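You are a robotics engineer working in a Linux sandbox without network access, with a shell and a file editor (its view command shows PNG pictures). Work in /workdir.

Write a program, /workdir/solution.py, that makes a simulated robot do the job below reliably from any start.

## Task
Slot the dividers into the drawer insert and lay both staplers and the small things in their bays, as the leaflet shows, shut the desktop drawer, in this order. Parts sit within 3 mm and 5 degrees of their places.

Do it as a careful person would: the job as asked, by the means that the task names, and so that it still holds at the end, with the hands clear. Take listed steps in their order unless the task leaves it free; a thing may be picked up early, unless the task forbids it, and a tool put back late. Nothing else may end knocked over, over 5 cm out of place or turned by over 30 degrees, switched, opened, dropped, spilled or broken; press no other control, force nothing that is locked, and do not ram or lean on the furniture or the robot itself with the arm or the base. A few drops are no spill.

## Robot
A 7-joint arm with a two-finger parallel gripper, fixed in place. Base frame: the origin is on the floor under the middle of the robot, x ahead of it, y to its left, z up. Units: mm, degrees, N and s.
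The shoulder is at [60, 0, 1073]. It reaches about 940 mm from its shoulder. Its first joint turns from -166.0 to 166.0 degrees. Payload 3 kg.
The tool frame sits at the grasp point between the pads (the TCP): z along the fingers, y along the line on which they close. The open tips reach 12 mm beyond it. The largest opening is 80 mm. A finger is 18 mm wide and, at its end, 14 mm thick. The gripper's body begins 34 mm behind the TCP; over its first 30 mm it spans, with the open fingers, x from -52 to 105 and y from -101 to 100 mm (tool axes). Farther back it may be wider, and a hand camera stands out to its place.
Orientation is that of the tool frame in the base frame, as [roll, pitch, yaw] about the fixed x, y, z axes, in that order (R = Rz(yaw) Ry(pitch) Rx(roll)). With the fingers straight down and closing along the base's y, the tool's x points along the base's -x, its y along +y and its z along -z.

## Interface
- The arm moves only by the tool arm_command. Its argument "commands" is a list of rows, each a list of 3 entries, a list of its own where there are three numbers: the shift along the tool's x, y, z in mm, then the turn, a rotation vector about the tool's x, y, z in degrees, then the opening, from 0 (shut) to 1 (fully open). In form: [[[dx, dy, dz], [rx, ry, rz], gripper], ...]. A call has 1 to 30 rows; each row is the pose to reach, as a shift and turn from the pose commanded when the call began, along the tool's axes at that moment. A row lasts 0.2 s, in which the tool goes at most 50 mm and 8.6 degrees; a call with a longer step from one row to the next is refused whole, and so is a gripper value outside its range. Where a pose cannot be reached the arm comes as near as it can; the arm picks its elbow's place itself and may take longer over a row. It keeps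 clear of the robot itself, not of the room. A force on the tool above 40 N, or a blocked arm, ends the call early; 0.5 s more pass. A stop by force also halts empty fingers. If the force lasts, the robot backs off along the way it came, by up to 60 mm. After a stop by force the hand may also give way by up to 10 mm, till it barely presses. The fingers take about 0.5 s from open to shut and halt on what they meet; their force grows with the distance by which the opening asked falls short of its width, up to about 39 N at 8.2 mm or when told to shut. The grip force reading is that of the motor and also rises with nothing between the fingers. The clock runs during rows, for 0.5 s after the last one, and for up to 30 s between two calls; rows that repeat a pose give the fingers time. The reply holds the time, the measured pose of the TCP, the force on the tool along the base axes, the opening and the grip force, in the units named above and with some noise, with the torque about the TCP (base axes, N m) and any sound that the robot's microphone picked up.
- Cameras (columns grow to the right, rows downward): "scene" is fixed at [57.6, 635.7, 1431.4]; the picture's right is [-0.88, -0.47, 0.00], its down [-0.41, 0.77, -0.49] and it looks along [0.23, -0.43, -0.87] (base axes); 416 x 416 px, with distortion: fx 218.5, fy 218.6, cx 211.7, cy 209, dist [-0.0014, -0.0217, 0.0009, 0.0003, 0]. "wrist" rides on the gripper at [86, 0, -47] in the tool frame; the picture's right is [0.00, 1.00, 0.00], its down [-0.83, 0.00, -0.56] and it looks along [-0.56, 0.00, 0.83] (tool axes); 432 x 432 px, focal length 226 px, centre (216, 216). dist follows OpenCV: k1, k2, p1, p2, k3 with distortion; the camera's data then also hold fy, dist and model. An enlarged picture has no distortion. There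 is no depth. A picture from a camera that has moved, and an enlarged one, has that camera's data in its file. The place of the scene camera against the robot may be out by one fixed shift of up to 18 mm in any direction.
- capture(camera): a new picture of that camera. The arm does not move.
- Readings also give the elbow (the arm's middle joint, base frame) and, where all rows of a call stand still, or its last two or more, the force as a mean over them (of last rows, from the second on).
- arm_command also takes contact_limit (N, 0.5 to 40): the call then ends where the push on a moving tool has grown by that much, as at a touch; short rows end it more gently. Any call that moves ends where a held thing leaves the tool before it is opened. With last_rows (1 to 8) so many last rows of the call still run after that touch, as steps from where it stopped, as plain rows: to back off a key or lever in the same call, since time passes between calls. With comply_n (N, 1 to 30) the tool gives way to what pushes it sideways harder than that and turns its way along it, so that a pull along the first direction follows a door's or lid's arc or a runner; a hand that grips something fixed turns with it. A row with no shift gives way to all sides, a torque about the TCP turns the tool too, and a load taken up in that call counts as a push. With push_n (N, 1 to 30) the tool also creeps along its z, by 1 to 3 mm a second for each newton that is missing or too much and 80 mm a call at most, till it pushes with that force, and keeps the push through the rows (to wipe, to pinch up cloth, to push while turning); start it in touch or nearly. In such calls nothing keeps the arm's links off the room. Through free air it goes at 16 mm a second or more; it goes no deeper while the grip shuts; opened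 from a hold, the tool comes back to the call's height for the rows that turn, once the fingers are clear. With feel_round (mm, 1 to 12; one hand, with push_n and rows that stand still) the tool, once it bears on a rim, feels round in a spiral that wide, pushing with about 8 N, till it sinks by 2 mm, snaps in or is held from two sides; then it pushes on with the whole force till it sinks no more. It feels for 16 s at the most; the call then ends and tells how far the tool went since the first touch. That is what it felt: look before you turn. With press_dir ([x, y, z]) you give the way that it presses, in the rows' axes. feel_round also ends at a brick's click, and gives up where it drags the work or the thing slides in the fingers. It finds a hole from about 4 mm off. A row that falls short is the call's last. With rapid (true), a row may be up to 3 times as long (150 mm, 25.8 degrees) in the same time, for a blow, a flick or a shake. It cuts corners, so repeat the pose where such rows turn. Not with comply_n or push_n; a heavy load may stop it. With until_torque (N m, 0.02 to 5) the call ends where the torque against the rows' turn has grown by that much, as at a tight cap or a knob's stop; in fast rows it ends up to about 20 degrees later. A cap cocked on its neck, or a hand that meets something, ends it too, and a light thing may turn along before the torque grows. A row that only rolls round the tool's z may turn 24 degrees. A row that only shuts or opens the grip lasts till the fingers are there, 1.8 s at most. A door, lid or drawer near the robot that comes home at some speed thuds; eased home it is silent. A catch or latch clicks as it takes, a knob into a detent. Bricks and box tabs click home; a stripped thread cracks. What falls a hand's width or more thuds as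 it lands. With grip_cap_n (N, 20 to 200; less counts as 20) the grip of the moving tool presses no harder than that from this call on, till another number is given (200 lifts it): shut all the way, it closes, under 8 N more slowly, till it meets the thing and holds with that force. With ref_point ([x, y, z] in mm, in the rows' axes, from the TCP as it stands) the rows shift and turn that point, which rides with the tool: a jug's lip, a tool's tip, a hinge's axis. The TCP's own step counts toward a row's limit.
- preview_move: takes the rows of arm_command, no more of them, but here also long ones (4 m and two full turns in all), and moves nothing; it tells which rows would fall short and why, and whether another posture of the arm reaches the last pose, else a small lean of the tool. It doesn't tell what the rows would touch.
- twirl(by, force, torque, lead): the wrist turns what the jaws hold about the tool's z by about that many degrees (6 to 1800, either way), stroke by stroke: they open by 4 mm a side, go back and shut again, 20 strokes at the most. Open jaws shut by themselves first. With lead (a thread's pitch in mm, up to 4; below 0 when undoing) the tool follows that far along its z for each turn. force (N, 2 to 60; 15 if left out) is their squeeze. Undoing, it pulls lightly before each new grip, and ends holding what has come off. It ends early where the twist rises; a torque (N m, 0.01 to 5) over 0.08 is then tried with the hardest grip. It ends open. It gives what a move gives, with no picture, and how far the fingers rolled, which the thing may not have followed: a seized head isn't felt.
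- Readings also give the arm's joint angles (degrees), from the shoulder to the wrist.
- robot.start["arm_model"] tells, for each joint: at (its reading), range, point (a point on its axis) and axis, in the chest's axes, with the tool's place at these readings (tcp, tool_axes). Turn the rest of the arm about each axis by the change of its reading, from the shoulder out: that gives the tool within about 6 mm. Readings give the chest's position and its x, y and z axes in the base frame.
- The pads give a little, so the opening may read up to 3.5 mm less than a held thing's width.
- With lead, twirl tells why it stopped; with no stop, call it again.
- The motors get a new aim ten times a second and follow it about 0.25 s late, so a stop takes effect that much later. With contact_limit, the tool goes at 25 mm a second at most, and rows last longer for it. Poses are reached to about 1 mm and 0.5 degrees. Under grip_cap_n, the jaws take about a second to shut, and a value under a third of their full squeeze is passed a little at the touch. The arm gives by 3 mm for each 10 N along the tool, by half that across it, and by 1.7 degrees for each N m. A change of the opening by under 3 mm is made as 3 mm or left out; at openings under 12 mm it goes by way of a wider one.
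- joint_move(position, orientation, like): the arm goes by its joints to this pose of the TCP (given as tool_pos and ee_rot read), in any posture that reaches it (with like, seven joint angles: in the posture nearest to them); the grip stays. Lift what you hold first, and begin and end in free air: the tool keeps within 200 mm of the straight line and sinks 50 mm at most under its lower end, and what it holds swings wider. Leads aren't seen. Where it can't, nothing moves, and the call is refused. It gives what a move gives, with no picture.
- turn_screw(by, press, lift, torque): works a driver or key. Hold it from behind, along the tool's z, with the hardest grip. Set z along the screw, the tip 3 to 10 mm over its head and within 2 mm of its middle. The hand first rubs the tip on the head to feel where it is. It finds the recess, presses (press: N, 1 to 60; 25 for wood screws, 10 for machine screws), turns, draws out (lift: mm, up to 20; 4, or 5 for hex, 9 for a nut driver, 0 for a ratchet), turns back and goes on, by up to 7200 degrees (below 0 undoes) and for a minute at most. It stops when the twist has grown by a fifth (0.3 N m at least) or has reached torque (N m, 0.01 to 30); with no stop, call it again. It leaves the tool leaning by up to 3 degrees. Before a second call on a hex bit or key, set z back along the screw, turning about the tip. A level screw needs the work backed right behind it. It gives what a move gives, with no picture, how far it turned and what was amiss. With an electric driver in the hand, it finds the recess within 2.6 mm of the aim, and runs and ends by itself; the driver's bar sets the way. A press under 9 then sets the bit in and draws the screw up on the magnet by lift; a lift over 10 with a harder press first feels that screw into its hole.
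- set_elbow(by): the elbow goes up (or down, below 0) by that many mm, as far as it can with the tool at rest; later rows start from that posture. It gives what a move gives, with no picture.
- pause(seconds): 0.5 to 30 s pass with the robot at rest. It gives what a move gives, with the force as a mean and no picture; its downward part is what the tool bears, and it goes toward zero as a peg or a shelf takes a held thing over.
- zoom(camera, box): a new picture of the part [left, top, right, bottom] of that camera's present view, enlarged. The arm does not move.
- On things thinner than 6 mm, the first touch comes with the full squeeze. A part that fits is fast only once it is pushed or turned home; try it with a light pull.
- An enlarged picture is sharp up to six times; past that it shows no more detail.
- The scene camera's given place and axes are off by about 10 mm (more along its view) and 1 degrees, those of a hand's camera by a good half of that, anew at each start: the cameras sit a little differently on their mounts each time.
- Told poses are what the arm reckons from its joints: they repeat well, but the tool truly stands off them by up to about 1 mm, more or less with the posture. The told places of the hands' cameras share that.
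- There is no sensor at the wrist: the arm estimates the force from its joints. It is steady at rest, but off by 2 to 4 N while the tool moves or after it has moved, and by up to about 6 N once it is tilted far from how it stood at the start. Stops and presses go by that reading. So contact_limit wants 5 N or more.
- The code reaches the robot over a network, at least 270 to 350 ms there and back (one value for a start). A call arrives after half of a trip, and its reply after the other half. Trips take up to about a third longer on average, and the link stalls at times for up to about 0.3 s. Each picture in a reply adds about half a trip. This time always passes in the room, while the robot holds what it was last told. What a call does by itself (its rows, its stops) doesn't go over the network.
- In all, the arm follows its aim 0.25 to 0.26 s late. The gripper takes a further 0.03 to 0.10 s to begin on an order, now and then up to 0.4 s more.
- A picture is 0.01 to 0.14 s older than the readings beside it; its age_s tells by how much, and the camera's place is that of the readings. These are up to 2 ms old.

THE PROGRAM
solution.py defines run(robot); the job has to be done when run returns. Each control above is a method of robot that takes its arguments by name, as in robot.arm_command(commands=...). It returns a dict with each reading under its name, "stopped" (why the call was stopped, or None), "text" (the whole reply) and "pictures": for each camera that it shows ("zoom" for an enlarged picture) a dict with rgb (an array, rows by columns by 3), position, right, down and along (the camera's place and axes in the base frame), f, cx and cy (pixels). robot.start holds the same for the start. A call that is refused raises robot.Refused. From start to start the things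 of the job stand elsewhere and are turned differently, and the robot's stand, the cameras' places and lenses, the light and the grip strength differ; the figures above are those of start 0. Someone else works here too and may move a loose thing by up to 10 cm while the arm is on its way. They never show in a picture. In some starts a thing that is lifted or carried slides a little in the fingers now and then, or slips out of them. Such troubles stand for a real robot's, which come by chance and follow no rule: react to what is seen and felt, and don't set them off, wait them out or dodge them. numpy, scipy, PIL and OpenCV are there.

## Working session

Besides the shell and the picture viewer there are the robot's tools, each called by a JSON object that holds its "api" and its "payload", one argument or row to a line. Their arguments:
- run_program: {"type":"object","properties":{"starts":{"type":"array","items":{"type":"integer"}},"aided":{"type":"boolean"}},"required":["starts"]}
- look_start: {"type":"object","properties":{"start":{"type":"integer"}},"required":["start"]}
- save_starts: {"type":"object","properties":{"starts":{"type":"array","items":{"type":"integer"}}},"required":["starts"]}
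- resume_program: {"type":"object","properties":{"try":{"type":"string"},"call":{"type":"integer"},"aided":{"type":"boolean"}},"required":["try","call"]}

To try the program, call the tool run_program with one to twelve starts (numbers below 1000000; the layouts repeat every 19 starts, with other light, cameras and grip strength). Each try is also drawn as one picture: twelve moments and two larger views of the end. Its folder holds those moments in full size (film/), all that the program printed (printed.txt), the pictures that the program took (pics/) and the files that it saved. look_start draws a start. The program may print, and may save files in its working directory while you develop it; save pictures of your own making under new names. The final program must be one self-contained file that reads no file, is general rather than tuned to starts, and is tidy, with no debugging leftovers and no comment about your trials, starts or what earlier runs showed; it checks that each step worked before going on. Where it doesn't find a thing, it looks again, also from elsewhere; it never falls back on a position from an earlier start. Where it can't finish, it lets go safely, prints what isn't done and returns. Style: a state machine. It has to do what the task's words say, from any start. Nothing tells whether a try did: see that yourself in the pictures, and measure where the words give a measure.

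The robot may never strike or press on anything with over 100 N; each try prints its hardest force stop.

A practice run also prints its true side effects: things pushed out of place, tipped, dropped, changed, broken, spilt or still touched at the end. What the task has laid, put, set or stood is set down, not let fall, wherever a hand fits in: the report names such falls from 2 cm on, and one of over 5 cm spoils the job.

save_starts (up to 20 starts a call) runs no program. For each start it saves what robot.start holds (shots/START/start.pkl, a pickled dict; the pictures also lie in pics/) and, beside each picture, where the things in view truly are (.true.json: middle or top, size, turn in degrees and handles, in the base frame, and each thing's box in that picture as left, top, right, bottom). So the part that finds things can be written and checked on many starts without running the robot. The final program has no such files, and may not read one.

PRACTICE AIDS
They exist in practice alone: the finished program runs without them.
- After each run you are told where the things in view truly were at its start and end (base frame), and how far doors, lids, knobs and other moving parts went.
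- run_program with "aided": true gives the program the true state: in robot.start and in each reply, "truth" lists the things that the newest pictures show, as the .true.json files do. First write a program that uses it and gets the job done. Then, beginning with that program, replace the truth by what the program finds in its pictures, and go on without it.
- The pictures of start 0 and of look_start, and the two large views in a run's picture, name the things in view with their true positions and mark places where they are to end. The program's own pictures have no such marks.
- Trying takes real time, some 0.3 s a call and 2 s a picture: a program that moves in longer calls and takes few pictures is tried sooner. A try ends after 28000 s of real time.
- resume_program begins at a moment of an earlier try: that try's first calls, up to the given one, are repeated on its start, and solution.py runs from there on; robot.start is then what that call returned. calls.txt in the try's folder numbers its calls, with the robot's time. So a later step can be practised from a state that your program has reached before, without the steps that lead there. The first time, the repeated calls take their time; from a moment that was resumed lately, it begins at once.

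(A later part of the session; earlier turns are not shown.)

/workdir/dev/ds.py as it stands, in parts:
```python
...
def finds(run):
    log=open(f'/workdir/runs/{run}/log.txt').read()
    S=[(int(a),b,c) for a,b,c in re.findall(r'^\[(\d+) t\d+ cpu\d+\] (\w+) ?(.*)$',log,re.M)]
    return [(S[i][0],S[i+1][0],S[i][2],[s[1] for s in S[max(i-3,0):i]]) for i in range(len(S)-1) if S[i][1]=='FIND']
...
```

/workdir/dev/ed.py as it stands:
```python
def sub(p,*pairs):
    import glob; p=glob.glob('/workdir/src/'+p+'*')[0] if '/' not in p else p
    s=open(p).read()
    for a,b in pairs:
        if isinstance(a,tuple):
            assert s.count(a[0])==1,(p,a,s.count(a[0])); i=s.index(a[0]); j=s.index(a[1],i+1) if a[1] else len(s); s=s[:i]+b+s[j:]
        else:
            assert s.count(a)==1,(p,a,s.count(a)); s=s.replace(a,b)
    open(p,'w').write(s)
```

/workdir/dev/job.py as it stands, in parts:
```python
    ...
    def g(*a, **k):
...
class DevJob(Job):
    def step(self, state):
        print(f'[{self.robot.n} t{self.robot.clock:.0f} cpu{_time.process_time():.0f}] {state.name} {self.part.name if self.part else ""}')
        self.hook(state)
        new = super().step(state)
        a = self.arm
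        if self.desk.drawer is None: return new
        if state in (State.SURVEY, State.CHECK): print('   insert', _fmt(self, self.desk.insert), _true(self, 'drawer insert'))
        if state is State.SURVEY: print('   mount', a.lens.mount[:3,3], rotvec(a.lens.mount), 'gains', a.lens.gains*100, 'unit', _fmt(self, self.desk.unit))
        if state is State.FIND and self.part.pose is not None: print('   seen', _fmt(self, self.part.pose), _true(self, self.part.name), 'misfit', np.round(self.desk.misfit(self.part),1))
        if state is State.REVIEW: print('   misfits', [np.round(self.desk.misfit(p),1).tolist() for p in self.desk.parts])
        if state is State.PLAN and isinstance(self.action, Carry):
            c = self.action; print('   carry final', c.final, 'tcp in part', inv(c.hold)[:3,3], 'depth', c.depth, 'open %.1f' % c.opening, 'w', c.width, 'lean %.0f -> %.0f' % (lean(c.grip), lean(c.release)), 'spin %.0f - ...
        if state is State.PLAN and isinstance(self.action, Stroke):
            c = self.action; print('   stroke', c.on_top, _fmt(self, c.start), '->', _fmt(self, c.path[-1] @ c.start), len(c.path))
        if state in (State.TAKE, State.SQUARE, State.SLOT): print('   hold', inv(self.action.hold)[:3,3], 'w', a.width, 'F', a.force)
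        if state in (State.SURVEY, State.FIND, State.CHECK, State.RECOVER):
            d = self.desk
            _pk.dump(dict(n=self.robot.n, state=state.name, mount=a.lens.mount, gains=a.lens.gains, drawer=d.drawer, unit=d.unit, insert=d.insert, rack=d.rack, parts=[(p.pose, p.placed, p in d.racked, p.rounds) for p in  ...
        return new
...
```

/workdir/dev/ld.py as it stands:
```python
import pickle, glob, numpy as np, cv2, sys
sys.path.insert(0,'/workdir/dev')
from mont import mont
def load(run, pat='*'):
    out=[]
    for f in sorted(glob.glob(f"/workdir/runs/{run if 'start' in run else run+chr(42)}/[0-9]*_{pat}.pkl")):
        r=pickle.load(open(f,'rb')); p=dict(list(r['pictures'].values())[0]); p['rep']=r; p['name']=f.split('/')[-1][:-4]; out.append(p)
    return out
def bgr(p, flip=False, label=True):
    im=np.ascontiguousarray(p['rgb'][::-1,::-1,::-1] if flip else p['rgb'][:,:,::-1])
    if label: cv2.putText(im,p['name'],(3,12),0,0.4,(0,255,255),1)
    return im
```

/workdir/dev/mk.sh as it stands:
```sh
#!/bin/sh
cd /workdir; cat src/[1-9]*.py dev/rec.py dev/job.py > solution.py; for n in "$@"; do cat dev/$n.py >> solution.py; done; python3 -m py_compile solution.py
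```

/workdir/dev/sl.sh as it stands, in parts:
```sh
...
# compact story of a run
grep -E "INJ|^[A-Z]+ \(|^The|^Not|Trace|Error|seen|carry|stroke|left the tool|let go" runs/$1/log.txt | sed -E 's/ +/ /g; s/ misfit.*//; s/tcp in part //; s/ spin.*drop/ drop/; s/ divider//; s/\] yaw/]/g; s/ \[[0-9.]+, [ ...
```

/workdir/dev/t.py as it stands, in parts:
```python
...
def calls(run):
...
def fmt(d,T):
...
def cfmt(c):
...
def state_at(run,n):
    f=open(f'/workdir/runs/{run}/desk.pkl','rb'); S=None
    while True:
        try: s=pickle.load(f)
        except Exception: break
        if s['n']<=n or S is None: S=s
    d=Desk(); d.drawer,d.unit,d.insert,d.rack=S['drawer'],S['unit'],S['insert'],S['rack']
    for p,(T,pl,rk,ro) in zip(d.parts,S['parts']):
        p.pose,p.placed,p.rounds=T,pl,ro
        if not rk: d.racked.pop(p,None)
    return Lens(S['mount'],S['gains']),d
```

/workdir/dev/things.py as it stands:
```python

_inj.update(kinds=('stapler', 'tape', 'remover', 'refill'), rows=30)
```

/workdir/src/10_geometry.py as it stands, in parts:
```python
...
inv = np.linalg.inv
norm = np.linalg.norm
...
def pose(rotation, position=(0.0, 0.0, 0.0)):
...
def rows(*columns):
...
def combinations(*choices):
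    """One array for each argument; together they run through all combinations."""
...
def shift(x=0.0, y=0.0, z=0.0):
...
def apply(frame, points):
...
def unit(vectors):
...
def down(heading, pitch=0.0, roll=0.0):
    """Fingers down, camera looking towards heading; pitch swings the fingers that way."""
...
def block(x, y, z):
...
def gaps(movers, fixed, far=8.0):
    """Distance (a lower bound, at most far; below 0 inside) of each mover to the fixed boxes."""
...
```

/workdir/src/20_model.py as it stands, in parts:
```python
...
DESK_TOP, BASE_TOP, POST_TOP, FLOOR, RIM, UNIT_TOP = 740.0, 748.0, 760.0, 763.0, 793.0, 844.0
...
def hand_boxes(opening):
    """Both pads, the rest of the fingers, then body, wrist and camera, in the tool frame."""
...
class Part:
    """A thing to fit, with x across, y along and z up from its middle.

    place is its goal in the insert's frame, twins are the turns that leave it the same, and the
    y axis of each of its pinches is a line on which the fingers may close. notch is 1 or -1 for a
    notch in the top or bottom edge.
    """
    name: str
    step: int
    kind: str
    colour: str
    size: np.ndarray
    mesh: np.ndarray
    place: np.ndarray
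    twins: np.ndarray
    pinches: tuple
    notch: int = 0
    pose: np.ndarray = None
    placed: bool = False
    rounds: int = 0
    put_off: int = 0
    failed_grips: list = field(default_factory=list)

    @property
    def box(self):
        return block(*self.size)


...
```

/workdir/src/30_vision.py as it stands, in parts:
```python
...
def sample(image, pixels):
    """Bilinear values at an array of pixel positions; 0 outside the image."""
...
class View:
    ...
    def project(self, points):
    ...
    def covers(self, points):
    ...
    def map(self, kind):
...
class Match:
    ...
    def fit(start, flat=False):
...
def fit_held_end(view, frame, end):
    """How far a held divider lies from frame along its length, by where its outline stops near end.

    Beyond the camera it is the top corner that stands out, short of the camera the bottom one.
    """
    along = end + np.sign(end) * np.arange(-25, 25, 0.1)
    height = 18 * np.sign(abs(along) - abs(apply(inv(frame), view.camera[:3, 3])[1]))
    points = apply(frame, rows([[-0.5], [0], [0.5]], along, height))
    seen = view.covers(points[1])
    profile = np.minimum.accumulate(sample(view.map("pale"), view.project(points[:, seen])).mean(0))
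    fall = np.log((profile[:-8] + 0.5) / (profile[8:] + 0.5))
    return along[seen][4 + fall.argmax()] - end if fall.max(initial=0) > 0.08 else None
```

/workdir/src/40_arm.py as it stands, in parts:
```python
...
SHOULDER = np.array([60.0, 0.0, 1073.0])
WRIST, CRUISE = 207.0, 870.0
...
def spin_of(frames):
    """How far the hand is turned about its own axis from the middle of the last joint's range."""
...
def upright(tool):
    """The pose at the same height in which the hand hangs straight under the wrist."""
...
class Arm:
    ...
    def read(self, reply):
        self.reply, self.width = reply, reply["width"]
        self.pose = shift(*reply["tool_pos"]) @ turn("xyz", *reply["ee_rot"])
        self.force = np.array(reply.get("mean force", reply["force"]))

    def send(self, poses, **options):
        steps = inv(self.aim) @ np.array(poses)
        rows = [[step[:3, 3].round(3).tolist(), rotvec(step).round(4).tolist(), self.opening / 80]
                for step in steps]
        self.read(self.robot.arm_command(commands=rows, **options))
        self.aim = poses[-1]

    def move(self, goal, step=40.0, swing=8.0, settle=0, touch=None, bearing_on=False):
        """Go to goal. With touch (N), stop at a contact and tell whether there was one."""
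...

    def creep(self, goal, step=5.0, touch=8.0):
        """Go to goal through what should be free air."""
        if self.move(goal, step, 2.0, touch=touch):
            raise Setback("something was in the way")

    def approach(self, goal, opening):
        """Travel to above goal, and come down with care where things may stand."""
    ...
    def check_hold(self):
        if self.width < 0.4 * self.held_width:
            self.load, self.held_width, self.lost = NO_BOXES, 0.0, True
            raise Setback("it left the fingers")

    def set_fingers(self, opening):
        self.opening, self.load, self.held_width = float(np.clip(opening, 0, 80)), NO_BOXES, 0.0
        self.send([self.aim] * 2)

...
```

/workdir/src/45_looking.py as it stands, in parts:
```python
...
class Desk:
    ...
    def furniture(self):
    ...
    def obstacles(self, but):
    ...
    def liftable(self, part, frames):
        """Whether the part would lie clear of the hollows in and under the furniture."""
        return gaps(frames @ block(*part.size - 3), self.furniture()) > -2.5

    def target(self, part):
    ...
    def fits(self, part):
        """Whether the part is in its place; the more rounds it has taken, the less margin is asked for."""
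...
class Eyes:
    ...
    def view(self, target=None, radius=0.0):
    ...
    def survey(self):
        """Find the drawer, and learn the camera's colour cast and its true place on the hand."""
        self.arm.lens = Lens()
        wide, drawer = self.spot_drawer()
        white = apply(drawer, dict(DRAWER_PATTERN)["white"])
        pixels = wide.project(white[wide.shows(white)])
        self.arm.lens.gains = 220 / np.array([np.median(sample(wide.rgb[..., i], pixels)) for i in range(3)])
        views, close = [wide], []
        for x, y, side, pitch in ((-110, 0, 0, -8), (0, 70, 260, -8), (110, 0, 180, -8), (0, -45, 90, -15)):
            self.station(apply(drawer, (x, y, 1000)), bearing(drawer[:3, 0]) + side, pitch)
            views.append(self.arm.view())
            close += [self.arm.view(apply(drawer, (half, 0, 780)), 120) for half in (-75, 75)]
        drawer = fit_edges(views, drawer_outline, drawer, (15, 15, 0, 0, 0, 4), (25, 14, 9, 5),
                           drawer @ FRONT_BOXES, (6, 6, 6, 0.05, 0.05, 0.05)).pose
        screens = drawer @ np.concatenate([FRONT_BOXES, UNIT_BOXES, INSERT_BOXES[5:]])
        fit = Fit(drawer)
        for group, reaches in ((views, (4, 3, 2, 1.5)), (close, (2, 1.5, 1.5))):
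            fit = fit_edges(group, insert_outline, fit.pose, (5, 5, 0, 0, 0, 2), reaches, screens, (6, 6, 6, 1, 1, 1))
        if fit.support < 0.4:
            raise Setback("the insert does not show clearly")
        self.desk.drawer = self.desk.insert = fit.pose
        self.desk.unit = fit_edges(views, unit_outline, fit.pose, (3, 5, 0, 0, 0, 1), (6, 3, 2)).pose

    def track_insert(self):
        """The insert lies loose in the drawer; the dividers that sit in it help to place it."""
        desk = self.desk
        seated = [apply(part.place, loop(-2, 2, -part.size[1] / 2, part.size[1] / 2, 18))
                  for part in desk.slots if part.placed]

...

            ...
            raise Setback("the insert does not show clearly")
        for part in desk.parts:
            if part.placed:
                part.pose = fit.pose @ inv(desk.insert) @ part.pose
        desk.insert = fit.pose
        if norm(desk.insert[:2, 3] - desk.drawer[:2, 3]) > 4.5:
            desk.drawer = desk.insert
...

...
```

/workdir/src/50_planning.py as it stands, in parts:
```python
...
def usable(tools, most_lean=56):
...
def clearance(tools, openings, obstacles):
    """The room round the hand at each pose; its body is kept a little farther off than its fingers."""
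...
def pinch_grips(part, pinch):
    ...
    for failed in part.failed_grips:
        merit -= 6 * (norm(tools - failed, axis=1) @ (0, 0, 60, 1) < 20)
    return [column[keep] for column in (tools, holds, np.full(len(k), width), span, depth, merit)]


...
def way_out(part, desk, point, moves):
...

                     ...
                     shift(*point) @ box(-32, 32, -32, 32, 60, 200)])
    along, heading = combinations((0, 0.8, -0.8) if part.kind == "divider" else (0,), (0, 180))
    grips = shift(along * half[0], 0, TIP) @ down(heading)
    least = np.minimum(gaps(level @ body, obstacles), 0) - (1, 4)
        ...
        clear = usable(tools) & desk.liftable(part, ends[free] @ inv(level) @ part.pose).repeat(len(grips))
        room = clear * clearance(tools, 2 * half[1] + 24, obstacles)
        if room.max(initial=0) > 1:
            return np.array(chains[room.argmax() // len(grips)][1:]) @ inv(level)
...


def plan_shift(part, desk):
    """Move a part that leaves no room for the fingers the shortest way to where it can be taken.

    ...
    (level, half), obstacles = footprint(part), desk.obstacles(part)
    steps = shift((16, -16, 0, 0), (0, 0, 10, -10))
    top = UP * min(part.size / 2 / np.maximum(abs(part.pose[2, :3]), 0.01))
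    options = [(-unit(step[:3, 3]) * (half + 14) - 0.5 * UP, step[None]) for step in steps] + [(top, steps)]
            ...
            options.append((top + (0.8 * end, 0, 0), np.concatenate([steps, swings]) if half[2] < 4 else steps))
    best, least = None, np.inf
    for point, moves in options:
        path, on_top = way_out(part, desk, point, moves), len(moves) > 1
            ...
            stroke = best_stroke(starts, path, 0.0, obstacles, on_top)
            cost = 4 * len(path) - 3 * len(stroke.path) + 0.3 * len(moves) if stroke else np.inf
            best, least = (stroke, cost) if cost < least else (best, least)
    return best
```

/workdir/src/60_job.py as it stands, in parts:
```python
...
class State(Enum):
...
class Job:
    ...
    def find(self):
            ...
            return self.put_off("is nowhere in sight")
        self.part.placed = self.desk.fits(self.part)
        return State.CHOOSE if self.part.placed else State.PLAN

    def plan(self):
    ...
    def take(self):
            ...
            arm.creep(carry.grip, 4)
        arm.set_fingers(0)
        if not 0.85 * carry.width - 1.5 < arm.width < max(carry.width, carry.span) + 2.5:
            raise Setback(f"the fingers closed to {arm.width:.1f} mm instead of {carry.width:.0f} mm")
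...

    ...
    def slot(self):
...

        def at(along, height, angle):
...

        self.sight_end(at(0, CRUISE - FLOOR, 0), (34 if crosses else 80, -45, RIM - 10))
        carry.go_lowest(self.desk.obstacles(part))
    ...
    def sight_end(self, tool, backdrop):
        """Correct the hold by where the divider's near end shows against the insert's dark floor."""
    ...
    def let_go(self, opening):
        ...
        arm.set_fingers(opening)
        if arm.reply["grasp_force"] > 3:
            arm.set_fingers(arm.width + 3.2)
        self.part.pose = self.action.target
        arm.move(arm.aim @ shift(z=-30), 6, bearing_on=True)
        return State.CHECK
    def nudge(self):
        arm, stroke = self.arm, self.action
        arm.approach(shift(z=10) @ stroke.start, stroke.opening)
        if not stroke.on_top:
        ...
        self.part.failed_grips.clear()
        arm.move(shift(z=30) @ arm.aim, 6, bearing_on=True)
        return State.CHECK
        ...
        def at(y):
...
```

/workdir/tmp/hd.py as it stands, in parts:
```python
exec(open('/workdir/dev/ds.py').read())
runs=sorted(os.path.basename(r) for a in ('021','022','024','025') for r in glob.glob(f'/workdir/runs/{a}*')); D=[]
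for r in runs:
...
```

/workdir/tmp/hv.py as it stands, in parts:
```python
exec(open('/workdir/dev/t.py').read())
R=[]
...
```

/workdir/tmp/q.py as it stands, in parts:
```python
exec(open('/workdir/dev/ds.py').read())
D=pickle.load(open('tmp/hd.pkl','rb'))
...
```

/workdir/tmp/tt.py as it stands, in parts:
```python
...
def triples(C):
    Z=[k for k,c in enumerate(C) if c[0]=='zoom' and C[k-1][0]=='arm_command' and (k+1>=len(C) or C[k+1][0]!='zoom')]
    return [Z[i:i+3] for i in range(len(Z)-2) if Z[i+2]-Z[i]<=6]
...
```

```bash
cd /workdir && for r in 46 56 52 45; do echo == $r; awk '/FIND red/{f=1} f' runs/025_start$r/log.txt | grep -E "INJ|^[A-Z]+ \(|^The|^Not|Trace|Error|seen|carry|stroke|>>|TAKE" | sed -E 's/ +/ /g; s/ misfit.*//; s/tcp in part //; s/ spin.*drop/ drop/; s/\] yaw/]/g; s/ cpu[0-9]+//; s/ \[[0-9.]+, [0-9.]+\]$//; s/carry final//' | cut -c1-110 | awk '/TAKE yellow|TAKE green/{f=1} f||'$r'==45'; done
```

```text
== 46
[375 t795] TAKE green staple remover
 INJECTED drop at [472. 37.2 792.7] 126.8 tilt 159.3
TAKE (green staple remover): it left the fingers
 seen [467.7 49.1 757.5] 40.5 tilt 0.0 | TRUE [466.6 49.2 757. ] 41.2 tilt 0
  True [-0. -6.8 8.9] depth 10.0 open 45.8 w 28.0 lean 11 -> 5 drop 0
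[394 t838] TAKE green staple remover
 seen [ 33.7 46.3 780.5] -0.8 tilt 0.0 | TRUE [ 32.4 46.6 780. ] 0.2 tilt 0
 seen [ 354. -122.2 759. ] 124.9 tilt 0.0 | TRUE [ 353.2 -121.5 759. ] 125.2 tilt 0
  True [-0. -0. 12.7] depth 10.0 open 52.0 w 36.0 lean 0 -> 0 drop 25
[423 t901] TAKE yellow staple refill
 >> 432 heard: thud
 >> 432 stopped in row 9: the held thing left the tool; the commanded pose is now the measured one
LAY (yellow staple refill): it left the fingers
 seen [ 295.3 -109.9 759. ] 171.8 tilt 0.0 | TRUE [ 293.7 -108.9 759. ] 172.2 tilt 0
  True [-0. -0. 12.7] depth 10.0 open 52.0 w 36.0 lean 0 -> 0 drop 25
[442 t944] TAKE yellow staple refill
 INJECTED drop at [ 295. -109.5 786.7] 82.0 tilt 179.9
TAKE (yellow staple refill): it left the fingers
 seen [ 297. -110.1 759. ] 171.4 tilt 0.0 | TRUE [ 295.2 -108.9 759. ] 172.2 tilt 0
  True [-0. -3.6 9.8] depth 13.0 open 52.0 w 36.0 lean 20 -> 20 drop 30
[461 t986] TAKE yellow staple refill
 >> 466 heard: crack
 >> 468 stopped in row 6: the held thing left the tool; the commanded pose is now the measured one
TAKE (yellow staple refill): it left the fingers
 seen [ 298.9 -107.7 759. ] 170.8 tilt 0.0 | TRUE [ 296.6 -106.1 759. ] 171.2 tilt 0
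  True [0. 2.6 9.7] depth 13.0 open 52.0 w 36.0 lean 15 -> 15 drop 30
[480 t1033] TAKE yellow staple refill
 seen [ 32.7 -48. 774. ] -0.8 tilt 0.0 | TRUE [ 34.1 -48.1 774. ] -0.8 tilt 0
== 56
[373 t777] TAKE green staple remover
 INJECTED drop at [472.7 -28. 794.6] 101.3 tilt 164.9
TAKE (green staple remover): it left the fingers
 seen [472.3 -22.9 757.5] -168.1 tilt 0.0 | TRUE [471.9 -23.4 757. ] -168.1 tilt 0
  True [-0. -9.7 10.1] depth 8.0 open 44.0 w 28.0 lean 20 -> 20 drop 2
[392 t819] TAKE green staple remover
 seen [ 34.1 46. 780.5] 0.2 tilt 0.0 | TRUE [ 34.4 46.2 780. ] -0.1 tilt 0
 seen [323.1 30.7 759. ] 90.9 tilt 0.0 | TRUE [323.6 30.7 759. ] 90.9 tilt 0
  True [-0. -0. 12.7] depth 10.0 open 52.0 w 36.0 lean 0 -> 0 drop 8
[423 t890] TAKE yellow staple refill
 >> 428 heard: crack
 >> 432 heard: thud
 INJECTED drop at [243.3 8.3 893.7] 75.6 tilt 180.0
LAY (yellow staple refill): it left the fingers
 seen [256.9 12.8 759. ] 151.6 tilt 0.0 | TRUE [259.2 11.8 759. ] 150.9 tilt 0
  True [-0. -0. 12.7] depth 10.0 open 52.0 w 36.0 lean 0 -> 0 drop 8
[443 t931] TAKE yellow staple refill
TAKE (yellow staple refill): the fingers closed to 28.3 mm instead of 36 mm
 seen [253.8 14.4 759. ] 152.4 tilt 0.0 | TRUE [257. 12.5 759. ] 151.9 tilt 0
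  True [0. 2.6 9.7] depth 13.0 open 53.1 w 36.0 lean 16 -> 15 drop 12
[460 t967] TAKE yellow staple refill
TAKE (yellow staple refill): the fingers closed to 28.3 mm instead of 36 mm
 seen [250.5 16.2 759. ] 154.0 tilt 0.0 | TRUE [253.5 14.6 759. ] 153.9 tilt 0
  True [-0. -8.2 12.7] depth 10.0 open 52.0 w 36.0 lean 10 -> 10 drop 10
[478 t1011] TAKE yellow staple refill
TAKE (yellow staple refill): the fingers closed to 28.3 mm instead of 36 mm
 seen [247.9 17.2 759. ] 155.6 tilt 0.0 | TRUE [251.4 15.3 759. ] 154.9 tilt 0
 stroke True [247.9 17.2 782. ] 95.6 tilt 180.0 -> [241.3 2.6 782. ] 95.6 tilt 180.0 1
 seen [241.4 2.7 759. ] 155.4 tilt 0.0 | TRUE [244.3 1.2 759. ] 154.9 tilt 0
  True [-0. -0. 12.7] depth 10.0 open 52.0 w 36.0 lean 0 -> 0 drop 8
[513 t1091] TAKE yellow staple refill
TAKE (yellow staple refill): the fingers closed to 28.0 mm instead of 36 mm
 seen [239.1 3.8 759. ] 156.0 tilt 0.0 | TRUE [242.2 1.9 759. ] 154.9 tilt 0
  True [0. 2.6 9.7] depth 13.0 open 53.1 w 36.0 lean 16 -> 15 drop 12
[530 t1128] TAKE yellow staple refill
TAKE (yellow staple refill): the fingers closed to 28.0 mm instead of 36 mm
 seen [240.6 3.1 762.1] 160.6 tilt 8.6 | TRUE [239.3 3.3 759. ] 156.9 tilt 0
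  True [-0. -6. 6.7] depth 16.0 open 56.3 w 36.0 lean 16 -> 0 drop 15
[548 t1171] TAKE yellow staple refill
TAKE (yellow staple refill): the fingers closed to 28.7 mm instead of 36 mm
 seen [242. 4.2 760.4] 161.9 tilt 10.6 | TRUE [240.8 4.7 759. ] 161.9 tilt 0
 stroke True [242. 4.2 783.6] 101.9 tilt 180.0 -> [247. 19.5 783.6] 101.9 tilt 180.0 1
 seen [240.5 14.7 759.8] 161.5 tilt 1.8 | TRUE [243.6 13.2 759. ] 161.9 tilt 0
  True [-0. -0. 12.7] depth 10.0 open 52.0 w 36.0 lean 2 -> 0 drop 8
[583 t1251] TAKE yellow staple refill
TAKE (yellow staple refill): the fingers closed to 28.0 mm instead of 36 mm
 seen [243.4 13.8 760.8] 163.4 tilt 4.7 | TRUE [240.8 14.6 759. ] 161.9 tilt 0
The yellow staple refill does not get into its place.
  True [-0. -0. 12.7] depth 10.0 open 52.0 w 36.0 lean 2 -> 0 drop 8
 seen [242.5 14. 761.2] 161.9 tilt 9.9 | TRUE [240.8 14.6 759. ] 161.9 tilt 0
The yellow staple refill does not get into its place.
  True [-0. -0. 12.7] depth 10.0 open 52.0 w 36.0 lean 2 -> 0 drop 8
 seen [243. 13.8 761.6] 162.6 tilt 7.8 | TRUE [240.8 14.6 759. ] 161.9 tilt 0
The yellow staple refill does not get into its place.
  True [-0. -0. 12.7] depth 10.0 open 52.0 w 36.0 lean 2 -> 0 drop 8
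Not done: the yellow staple refill is not in its place; the drawer is not shut.
== 52
[388 t812] TAKE green staple remover
 >> 397 heard: thud
 INJECTED drop at [ 52.7 41.9 898.8] 90.1 tilt 170.1
LAY (green staple remover): it left the fingers
 seen [ 97. 38.1 780.5] -0.1 tilt 0.0 | TRUE [ 95.8 37.9 780. ] -0.2 tilt 0
 stroke True [ 97. 36. 812.3] 179.9 tilt 170.0 -> [ 87. 36. 812.3] 179.9 tilt 170.0 1
 seen [ 87.1 36.7 780.5] -0.6 tilt 0.0 | TRUE [ 85.9 36.5 780. ] -0.2 tilt 0
 stroke True [ 87.1 34.6 812.3] 179.4 tilt 170.0 -> [ 87.1 34.6 812.3] 179.4 tilt 170.0 2
 seen [ 87.1 37.2 780.5] -0.5 tilt 0.0 | TRUE [ 86.6 37.2 780. ] -0.2 tilt 0
 stroke True [ 87. 35.1 812.3] 179.5 tilt 170.0 -> [ 87. 35.1 812.3] 179.5 tilt 170.0 2
 seen [ 87.7 37.7 780.5] -0.3 tilt 0.0 | TRUE [ 86.6 37.2 780. ] 0.8 tilt 0
 stroke True [ 87.6 35.6 812.3] 179.7 tilt 170.0 -> [ 87.6 35.6 812.3] 179.7 tilt 170.0 2
 seen [ 88.3 37.9 780.5] 0.2 tilt 0.0 | TRUE [ 87.3 37.9 780. ] 0.8 tilt 0
 stroke True [ 88.3 37.9 810. ] 90.2 tilt 180.0 -> [ 88.3 21.9 810. ] 90.2 tilt 180.0 1
 seen [ 87.5 37.8 780.5] 2.6 tilt 0.0 | TRUE [ 86.6 37.2 780. ] 0.8 tilt 0
 stroke True [ 87.6 35.7 812.3] -177.4 tilt 170.0 -> [ 87.6 35.7 812.3] -177.4 tilt 170.0 2
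 seen [ 87.1 36.2 780.5] -0.3 tilt 0.0 | TRUE [ 85.9 36.5 780. ] -0.2 tilt 0
 stroke True [ 87.1 34.1 812.3] 179.7 tilt 170.0 -> [ 87.1 34.1 812.3] 179.7 tilt 170.0 2
 seen [ 87.6 37.2 780.5] -0.4 tilt 0.0 | TRUE [ 86.6 37.2 780. ] -0.2 tilt 0
 stroke True [ 87.6 35.1 812.3] 179.6 tilt 170.0 -> [ 87.6 35.1 812.3] 179.6 tilt 170.0 2
 seen [ 88.1 36.4 780.5] -0.5 tilt 0.0 | TRUE [ 87.3 36.5 780. ] -0.2 tilt 0
 stroke True [ 88. 34.3 812.3] 179.5 tilt 170.0 -> [ 88. 34.3 812.3] 179.5 tilt 170.0 2
 seen [ 88.3 35.6 780.5] -0.6 tilt 0.0 | TRUE [ 87.3 35.1 780. ] -0.2 tilt 0
The green staple remover does not get into its place.
 stroke True [ 88. 34.3 812.3] 179.5 tilt 170.0 -> [ 88. 34.3 812.3] 179.5 tilt 170.0 2
 seen [400. -39.8 759. ] 30.3 tilt 0.0 | TRUE [399.6 -39.4 759. ] 29.8 tilt 0
  True [-0. -6. 12.7] depth 10.0 open 52.0 w 36.0 lean 0 -> 0 drop 8
[581 t1229] TAKE yellow staple refill
 >> 589 heard: thud
 INJECTED drop at [403.3 -45.3 893.1] 120.1 tilt 179.7
LAY (yellow staple refill): it left the fingers
 seen [399.9 -39.4 759. ] 31.3 tilt 0.0 | TRUE [399.6 -39.4 759. ] 30.8 tilt 0
  True [-0. -6. 12.7] depth 10.0 open 52.0 w 36.0 lean 0 -> 0 drop 8
[600 t1271] TAKE yellow staple refill
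 seen [ 34.4 -48.3 774. ] 0.3 tilt 0.0 | TRUE [ 34. -48.9 774. ] -0.2 tilt 0
 seen [ 88.4 35.4 780.5] -0.8 tilt 0.0 | TRUE [ 87.3 35.1 780. ] -0.2 tilt 0
The green staple remover does not get into its place.
  True [-0. -6. 12.7] depth 10.0 open 52.0 w 36.0 lean 0 -> 0 drop 7.0
 seen [ 88.1 35.5 780.5] -1.0 tilt 0.0 | TRUE [ 87.3 35.1 780. ] -0.2 tilt 0
The green staple remover does not get into its place.
  True [-0. -6. 12.7] depth 10.0 open 52.0 w 36.0 lean 0 -> 0 drop 7.0
Not done: the green staple remover is not in its place; the drawer is not shut.
== 45
 seen [234.9 -1.1 773.5] 179.8 tilt 0.0 | TRUE [234.8 -0.5 773. ] -179.8 tilt 0
  True [-0. -1. 11.4] depth 25.0 open 50.0 w 34.0 lean 5 -> 5 drop 0
[232 t460] TAKE red stapler
 >> 240 heard: thud
 INJECTED drop at [234.6 -0. 906.9] 89.8 tilt 174.9
LAY (red stapler): it left the fingers
 seen [233.8 -0.9 773.5] 179.8 tilt 0.0 | TRUE [234.1 0.2 773. ] -179.8 tilt 0
  True [-0. -1. 11.4] depth 25.0 open 50.0 w 34.0 lean 5 -> 5 drop 0
[251 t496] TAKE red stapler
 seen [-111.1 -0.6 788.5] -179.7 tilt 0.0 | TRUE [-110.9 0.3 788. ] -179.8 tilt 0
 seen [261.7 112.7 773.5] -86.9 tilt 0.0 | TRUE [262. 113.4 773. ] -86.8 tilt 0
  True [-0. -1. 11.4] depth 25.0 open 50.0 w 34.0 lean 5 -> 5 drop 0
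[280 t559] TAKE blue stapler
 INJECTED drop at [-25.3 5.6 909.3] 93.9 tilt 175.2
LAY (blue stapler): it left the fingers
 seen [ 23.4 -28.2 816.3] -155.2 tilt 22.8 | TRUE [ 24.2 -26.8 815. ] -158.8 tilt 23
 stroke True [ 23.4 -28.2 856. ] 114.8 tilt 180.0 -> [ 16.7 -13.7 856. ] 114.8 tilt 180.0 1
 seen [ 22.9 -27.9 816.4] -156.0 tilt 22.9 | TRUE [ 23.5 -26.1 815. ] -159.8 tilt 23
 stroke True [ 22.9 -27.9 856.1] 114.0 tilt 180.0 -> [ 16.4 -13.3 856.1] 114.0 tilt 180.0 1
 seen [ 23.4 -27.9 816.5] -155.3 tilt 22.9 | TRUE [ 23.5 -26.1 815. ] -158.8 tilt 23
 stroke True [ 23.4 -27.9 856.2] 114.7 tilt 180.0 -> [ 16.7 -13.4 856.2] 114.7 tilt 180.0 1
 seen [ 23.6 -27.8 816.3] -155.1 tilt 23.0 | TRUE [ 23.5 -26.1 815. ] -158.8 tilt 23
 stroke True [ 23.6 -27.8 856. ] 114.9 tilt 180.0 -> [ 16.8 -13.3 856. ] 114.9 tilt 180.0 1
 seen [ 23.6 -27.8 816.5] -155.0 tilt 22.9 | TRUE [ 23.5 -26.1 815. ] -158.8 tilt 23
 stroke True [ 23.6 -27.8 856.2] 115.0 tilt 180.0 -> [ 16.8 -13.3 856.2] 115.0 tilt 180.0 1
 seen [ 23.3 -27.8 816.7] -155.6 tilt 22.8 | TRUE [ 23.5 -26.1 815. ] -158.8 tilt 23
 stroke True [ 23.3 -27.8 856.4] 114.4 tilt 180.0 -> [ 16.7 -13.2 856.4] 114.4 tilt 180.0 1
 seen [ 23.4 -27.7 816.5] -155.1 tilt 23.0 | TRUE [ 23.5 -26.1 815. ] -158.8 tilt 23
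 stroke True [ 23.4 -27.7 856.2] 114.9 tilt 180.0 -> [ 16.7 -13.2 856.2] 114.9 tilt 180.0 1
 seen [ 23.5 -28. 816.4] -155.1 tilt 23.0 | TRUE [ 23.5 -26.1 815. ] -158.8 tilt 23
 stroke True [ 23.5 -28. 856.1] 114.9 tilt 180.0 -> [ 16.7 -13.5 856.1] 114.9 tilt 180.0 1
 seen [ 23.4 -27.4 816.5] -155.3 tilt 23.1 | TRUE [ 23.5 -26.1 815. ] -158.8 tilt 23
 stroke True [ 23.4 -27.4 856.2] 114.7 tilt 180.0 -> [ 16.7 -12.9 856.2] 114.7 tilt 180.0 1
 seen [ 23.5 -27.6 816.5] -155.1 tilt 23.0 | TRUE [ 23.5 -26.1 815. ] -158.8 tilt 23
The blue stapler does not get into its place.
 stroke True [ 23.4 -27.4 856.2] 114.7 tilt 180.0 -> [ 16.7 -12.9 856.2] 114.7 tilt 180.0 1
 seen [438.8 91.7 755.6] 0.0 tilt 14.2 | TRUE [438.8 91.5 755. ] -42.8 tilt 15
  True [-0. -0. 11.7] depth 10.0 open 64.0 w 48.0 lean 14 -> 8 drop 18
[449 t887] TAKE orange tape roll
 >> 459 heard: thud
 INJECTED drop at [228.2 4.5 897.6] 106.2 tilt 172.8
LAY (orange tape roll): it left the fingers
 seen [230.4 2. 757.5] 0.0 tilt 0.0 | TRUE [230.6 2.3 757. ] -162.8 tilt 0
  True [-0. -0. 11.7] depth 10.0 open 64.0 w 48.0 lean 0 -> 8 drop 18
[470 t942] TAKE orange tape roll
 seen [105.4 -47.9 772.5] 0.0 tilt 0.0 | TRUE [105.6 -48.4 772. ] -163.8 tilt 0
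 seen [ 23.5 -27.5 816.3] -155.2 tilt 22.7 | TRUE [ 23.5 -26.1 815. ] -158.8 tilt 23
The blue stapler does not get into its place.
  True [-0.2 -0.1 11.5] depth 10.0 open 64.0 w 48.0 lean 0 -> 8 drop 17.0
 seen [ 23.4 -27.4 816.6] -155.3 tilt 22.6 | TRUE [ 23.5 -26.1 815. ] -158.8 tilt 23
The blue stapler does not get into its place.
  True [-0.2 -0.1 11.5] depth 10.0 open 64.0 w 48.0 lean 0 -> 8 drop 17.0
Not done: the blue stapler is not in its place; the green staple remover is not in its place; the yellow stapl
```

```bash
cd /workdir && cat > tmp/ns.py <<'E'
exec(open('/workdir/dev/ds.py').read())
runs=sorted(os.path.basename(r) for a in sys.argv[1:] for r in glob.glob(f'/workdir/runs/{a}*'))
for run in runs:
    C=calls(run); lens,d=state_at(run,30); g=None; log=open(f'/workdir/runs/{run}/log.txt').read()
    for k,(n,kw,rep) in enumerate(C):
        if n!='arm_command': continue
        if len(kw['commands'])==2 and kw['commands'][0][2]==0 and rep['width']>2 and norm(kw['commands'][1][0])==0: g=rep
        if 'left the tool' in rep['text'] and g and kw['commands'][-1][2]==0:
            print(run[1:3]+run[9:],'w%.0f F%.0f dt %.0f'%(g['width'],g['grasp_force'],rep['clock']-g['clock']),'up %.0f side %.0f'%(rep['tool_pos'][2]-g['tool_pos'][2],norm(np.subtract(rep['tool_pos'],g['tool_pos'])[:2])),end=' | ')
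        if 'crack' in rep['text']: print('CRACK',run,k,rep['width'],rep['grasp_force'],end=' | ')
E
python3 tmp/ns.py 020 021 022 024 025; python3 - <<'E'
exec(open('/workdir/dev/ds.py').read())
for run in sorted(os.path.basename(r) for r in glob.glob(f'/workdir/runs/024*')):
    print([(r['width'],r['grasp_force']) for n,k,r in calls(run) if n=='arm_command' and 34.8<r['width']<37 and r['grasp_force']>15][:1],end='')
E
```

```text
2021 w4 F37 dt 16 up 113 side 86 | 2026 w4 F38 dt 45 up 113 side 94 | 2026 w4 F38 dt 2 up 24 side 0 | 2119 w4 F26 dt 4 up 123 side 1 | 2124 w4 F40 dt 6 up 125 side 86 | 2125 w4 F20 dt 2 up 20 side 0 | 2229 w35 F29 dt 6 up 76 side 82 | 2232 w35 F37 dt 4 up 105 side 1 | 2233 w4 F33 dt 4 up 124 side 1 | 2233 w35 F33 dt 4 up 114 side 1 | 2436 w4 F22 dt 4 up 95 side 0 | 2439 w4 F21 dt 2 up 25 side 0 | 2443 w45 F28 dt 3 up 25 side 1 | 2443 w27 F28 dt 4 up 122 side 1 | 2445 w4 F29 dt 2 up 25 side 1 | 2445 w3 F29 dt 2 up 23 side 1 | 2445 w32 F29 dt 4 up 109 side 0 | 2446 w3 F44 dt 3 up 29 side 1 | 2446 w45 F44 dt 4 up 101 side 1 | 2447 w3 F39 dt 6 up 124 side 67 | 2447 w34 F39 dt 15 up 35 side 466 | 2546 w4 F44 dt 4 up 129 side 1 | 2546 w32 F39 dt 7 up 122 side 82 | CRACK 025_start46 466 30.9 43.3 | 2546 w31 F43 dt 3 up 25 side 0 | CRACK 025_start56 428 30.1 35.6 | [][][][][][][][][][][][(35.0, 39.1)]
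```

```bash
cd /workdir && cat > tmp/e.py <<'E'
exec(open('dev/ed.py').read())
sub('30',('''    points = apply(frame, rows([[-0.5], [0], [0.5]], along, height))
    seen = view.covers(points[1])
    profile = np.minimum.accumulate(sample(view.map("pale"), view.project(points[:, seen])).mean(0))
''','''    points = apply(frame, rows([[-0.5], [0], [0.5], [-9], [9]], along, height))
    seen = view.covers(points[1])
    values = sample(view.map("pale"), view.project(points))
    backdrop = np.median(values[3:, abs(along - end) < 3], axis=1).min()
    profile = np.minimum.accumulate(values[:3, seen].mean(0)).clip(backdrop)
'''))
sub('40',('''        if self.width < 0.4 * self.held_width:
''','''        if self.held_width and (self.width < 0.4 * self.held_width or "left the tool" in self.reply["text"]):
'''),
('''    def set_fingers(self, opening):''','''    def set_fingers(self, opening, **options):'''),('self.send([self.aim] * 2)','self.send([self.aim] * 2, **options)'),
('''    def creep(self, goal,''','''    def draw_back(self, goal):
        """Get out of a tight spot; an arm that is stretched to its limit comes in a little as well."""
        inward = unit((SHOULDER - goal[:3, 3]) * (1, 1, 0))
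        stretched = "stretched" in self.reply["text"] and self.pose[2, 3] > CRUISE
        self.move(shift(*inward * 40 * stretched) @ goal, 6, bearing_on=True)

    def creep(self, goal,'''))
sub('45',('''        return gaps(frames @ block(*part.size - 3), self.furniture()) > -2.5''','''        return gaps(frames @ block(*part.size - (3 if part.kind == "divider" else 16)), self.furniture()) > -2.5'''))
sub('50',('''        room = clear * clearance(tools, 2 * half[1] + 24, obstacles)
''','''        room = clear * np.minimum(*(clearance(tools, 2 * half[1] + spare, obstacles) for spare in (4, 20)))
'''),('merit -= 6 * (norm','merit -= 3 * (norm'))
s=open('src/60_job.py').read()
s=s.replace('arm.move(shift(z=30) @ arm.aim, 6, bearing_on=True)','arm.draw_back(shift(z=30) @ arm.aim)').replace('arm.move(arm.aim @ shift(z=-30), 6, bearing_on=True)','arm.draw_back(arm.aim @ shift(z=-30))')
open('src/60_job.py','w').write(s)
sub('60',('''        arm.set_fingers(0)
''','''        arm.set_fingers(0, grip_cap_n=200 if part.kind in ("divider", "stapler") else 20)
'''),('self.sight_end(at(0, CRUISE - FLOOR, 0), ','self.sight_end(upright(at(0, CRUISE - FLOOR + 15, 0)), '))
E
python3 tmp/e.py; cat > tmp/he2.py <<'E'
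exec(open('/workdir/dev/ds.py').read())
D=pickle.load(open('tmp/hd.pkl','rb')); A=[]
for r,n,v,F,L,cam in D:
    res=[fit_held_end(v,F@shift(y=-o),L/2) for o in (0,-8,8,-15,15)]; res=[np.nan if x is None else x-o for x,o in zip(res,(0,-8,8,-15,15))]; A.append(res)
    if not (np.abs(res)<2).all() and v.covers(apply(F,[(0,L/2+.6,18)]))[0]: print(r,n,L,np.round(res,1),cam.round())
print(np.nanmean(A,0),np.nanstd(A,0))
E
python3 tmp/he2.py; cat > tmp/pl.py <<'E'
exec(open('/workdir/dev/ds.py').read())
for a in sys.argv[1:]:
    run,n,i=a.split(':'); lens,d=state_at(run,int(n)); p=d.parts[int(i)]; print(a,fmt(d,p.pose),'liftable',d.liftable(p,p.pose))
    for f in (plan_fitting,plan_parking): print('  ',f.__name__,cfmt(f(p,d)))
    s=plan_shift(p,d); print('   shift',s and (s.on_top,fmt(d,s.start),fmt(d,s.path[-1]@s.start)))
E
python3 tmp/pl.py 025_start46:423:8 025_start52:412:7 025_start52:500:7 025_start45:320:5
```

```text
021_start27 167 142 [7.6 8.1 7.9 8.2 8. ] [-1. 61. 88.]
022_start30 89 185 [-2.  -2.1 -1.9 -2.2 -1.8] [  5. 141.  95.]
022_start31 408 142 [0.7 0.7 0.7 8.  0.7] [ 4. 64. 92.]
025_start46 144 185 [0.6 6.6 0.1 6.6 0.7] [ 6. 76. 73.]
025_start50 40 185 [ 0.3  0.3  0.4 14.3  0.4] [ 7. 82. 83.]
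025_start53 125 185 [-1.4 -1.4 -1.5 10.8 -1.4] [ 3. 76. 88.]
[-0.17 -0.11 -0.23  0.23 -0.19] [1.23 1.45 1.27 2.51 1.28]
025_start46:423:8 [ 354.  -122.2  759. ] yaw 124.9 tilt 0.0 liftable True
   plan_fitting tcp [-0.  -0.  12.7] depth 10.0 open 52.0 w 36.0 lean 0->0 spin -64->140 drop 25
   plan_parking tcp [-0.   0.   9.7] depth 13.0 open 78.0 w 62.0 lean 0->0 spin 26->-132 drop 0
   shift (True, '[ 354.  -122.2  782. ] yaw 94.9 tilt 180.0', '[ 340.9 -131.4  782. ] yaw 94.9 tilt 180.0')
025_start52:412:7 [ 52.4  43.8 764. ] yaw 0.3 tilt 0.1 liftable False
   plan_fitting None
   plan_parking None
   shift None
025_start52:500:7 [ 88.3  21.9 780.5] yaw 0.2 tilt 0.0 liftable True
   plan_fitting None
   plan_parking None
   shift None
025_start45:320:5 [ 19.3 -19.2 816.3] yaw -155.2 tilt 22.8 liftable True
   plan_fitting tcp [-0.  -3.  11.3] depth 25.0 open 50.0 w 34.0 lean 8->15 spin -12->-43 drop 0
   plan_parking tcp [-0.  -3.  11.3] depth 25.0 open 50.0 w 34.0 lean 8->15 spin -12->-39 drop 0
   shift None
```

```bash
cd /workdir && sed -i 's/np.median(values\[3:, abs(along - end) < 3\], axis=1).min()/np.median(values[3:, abs(along - end) < 6])/' src/30_vision.py && python3 tmp/he2.py; grep -E "PLAN (green|blue)" runs/025_start52/log.txt | head -6 | tr '\n' ' '; cat > tmp/q.py <<'E'
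exec(open('/workdir/dev/ds.py').read())
lens,d=state_at('025_start46',423); p=d.parts[8]; O=d.obstacles(p)
for h in (90,270):
  for pitch in (-20,-10,0,10,20,30):
    T=d.target(p)@shift(z=1)@down(h,pitch)@shift(z=-12); dr=np.arange(40.)
    r=clearance(shift(z=dr)@T,38.5,O); k=(r>0).argmax()
    g=gaps(shift(z=k-1)@T@hand_boxes(38.5),O); g[8:]-=2.5
    P=p.pose@inv(d.target(p))@T
    print(h,pitch,'drop',k,'box',g.argmin(),'spin',spin_of(T).round(),spin_of(P).round(),usable(T),usable(P))
E
python3 tmp/q.py
```

```text
021_start27 167 142 [7.6 8.1 7.6 8.2 7.9] [-1. 61. 88.]
022_start30 89 185 [-2.  -2.1 -1.9 -2.2 -1.8] [  5. 141.  95.]
022_start31 408 142 [0.7 0.7 0.7 8.  0.7] [ 4. 64. 92.]
025_start46 144 185 [0.6 6.6 0.1 6.6 0.7] [ 6. 76. 73.]
025_start50 40 185 [ 0.3  0.3  0.4 14.2  0.4] [ 7. 82. 83.]
025_start52 160 142 [-0.1 -0.1  0.   0.1  nan] [10. 84. 55.]
025_start53 125 185 [-1.4 -1.4 -1.5 10.8 -1.4] [ 3. 76. 88.]
[-0.18 -0.12 -0.25  0.22 -0.21] [1.24 1.45 1.26 2.51 1.29]
[271 t550 cpu24] PLAN blue stapler [290 t588 cpu27] PLAN blue stapler [388 t812 cpu54] PLAN green staple remover [414 t864 cpu58] PLAN green staple remover [432 t906 cpu63] PLAN green staple remover [450 t945 cpu68] PLAN green staple remover 90 -20 drop 28 box 0 spin -40.0 116.0 True True
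90 -10 drop 26 box 0 spin -40.0 116.0 True True
90 0 drop 25 box 0 spin -40.0 116.0 True True
90 10 drop 26 box 0 spin -40.0 116.0 True True
90 20 drop 28 box 0 spin -40.0 116.0 True True
90 30 drop 37 box 9 spin -40.0 116.0 True True
270 -20 drop 0 box 10 spin 140.0 -64.0 True True
270 -10 drop 33 box 10 spin 140.0 -64.0 True True
270 0 drop 25 box 1 spin 140.0 -64.0 True True
270 10 drop 26 box 1 spin 140.0 -64.0 True True
270 20 drop 28 box 1 spin 140.0 -64.0 True True
270 30 drop 37 box 12 spin 140.0 -64.0 True True
```

```bash
cd /workdir && cat > tmp/e.py <<'E'
exec(open('dev/ed.py').read())
sub('45',('''        for part in desk.parts:
            if part.placed:
                part.pose = fit.pose @ inv(desk.insert) @ part.pose
        desk.insert = fit.pose
''','''        desk.insert = fit.pose
        for part in desk.parts:
            if part.placed:
                part.pose = desk.target(part)
'''))
sub('60',('''        self.part.placed = self.desk.fits(self.part)
        return State.CHOOSE if self.part.placed else State.PLAN
''','''        if not self.desk.fits(self.part):
            return State.PLAN
        self.part.placed, self.part.pose = True, self.desk.target(self.part)
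        return State.CHOOSE
'''))
sub('dev/t.py',('''        if not rk: d.racked.pop(p,None)
''','''        if not rk: d.racked.pop(p,None)
        if pl: p.pose=d.target(p)
'''))
E
python3 tmp/e.py;  python3 tmp/pl.py 025_start46:423:8 025_start52:414:7 025_start52:432:7
```

```text
025_start46:423:8 [ 354.  -122.2  759. ] yaw 124.9 tilt 0.0 liftable True
   plan_fitting tcp [-0.  -0.  12.7] depth 10.0 open 52.0 w 36.0 lean 0->0 spin -64->140 drop 6
   plan_parking tcp [-0.   0.   9.7] depth 13.0 open 78.0 w 62.0 lean 0->0 spin 26->-132 drop 0
   shift (True, '[ 354.  -122.2  782. ] yaw 94.9 tilt 180.0', '[ 340.9 -131.4  782. ] yaw 94.9 tilt 180.0')
025_start52:414:7 [ 97.   38.1 780.5] yaw -0.1 tilt 0.0 liftable True
   plan_fitting None
   plan_parking None
   shift None
025_start52:432:7 [ 87.1  36.7 780.5] yaw -0.6 tilt 0.0 liftable True
   plan_fitting None
   plan_parking None
   shift None
```

```bash
cd /workdir && cat > tmp/e.py <<'E'
exec(open('dev/ed.py').read())
sub('50',('''for spare in (4, 20)))''','''for spare in spares))'''),
('''    along, heading = combinations((0, 0.8, -0.8) if part.kind == "divider" else (0,), (0, 180))
''','''    places, spares = ((0, 0.8, -0.8), (4, 22)) if part.kind == "divider" else ((0,), (2, 6))
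    along, heading = combinations(places, (0, 180))
'''),
('''    steps = shift((16, -16, 0, 0), (0, 0, 10, -10))
''','''    along, across = (16, 10) if part.kind == "divider" else (6, 4)
    steps = shift((along, -along, 0, 0), (0, 0, across, -across))
'''),
('''            cost = 4 * len(path) - 3 * len(stroke.path) + 0.3 * len(moves) if stroke else np.inf
            best, least = (stroke, cost) if cost < least else (best, least)
    return best''','''            if stroke:
                repeats = sum(norm(stroke.start[:3, 3] - earlier) < 6 for earlier in part.touches)
                strokes.append((4 * len(path) - 3 * len(stroke.path) + 0.3 * len(moves) + 12 * repeats, stroke))
    return min(strokes, key=lambda rated: rated[0])[1] if strokes else None


'''),('''    best, least = None, np.inf
    for point''','''    strokes = []
    for point'''))
sub('20',('''    failed_grips: list = field(default_factory=list)
''','''    failed_grips: list = field(default_factory=list)
    touches: list = field(default_factory=list)
'''))
sub('60',('''        arm.approach(shift(z=10) @ stroke.start''','''        self.part.touches.append(stroke.start[:3, 3])
        arm.approach(shift(z=10) @ stroke.start'''))
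E
python3 tmp/e.py;  python3 tmp/pl.py 025_start52:414:7 025_start52:432:7; dev/mk.sh drop things; sed -i 's/rows=30/rows=20/' dev/things.py; dev/mk.sh drop things && echo ok
```

```text
025_start52:414:7 [ 97.   38.1 780.5] yaw -0.1 tilt 0.0 liftable True
   plan_fitting None
   plan_parking None
   shift (True, '[ 97.   38.1 810. ] yaw 89.9 tilt 180.0', '[109.   38.1 810. ] yaw 89.9 tilt 180.0')
025_start52:432:7 [ 87.1  36.7 780.5] yaw -0.6 tilt 0.0 liftable True
   plan_fitting None
   plan_parking None
   shift None
ok
```

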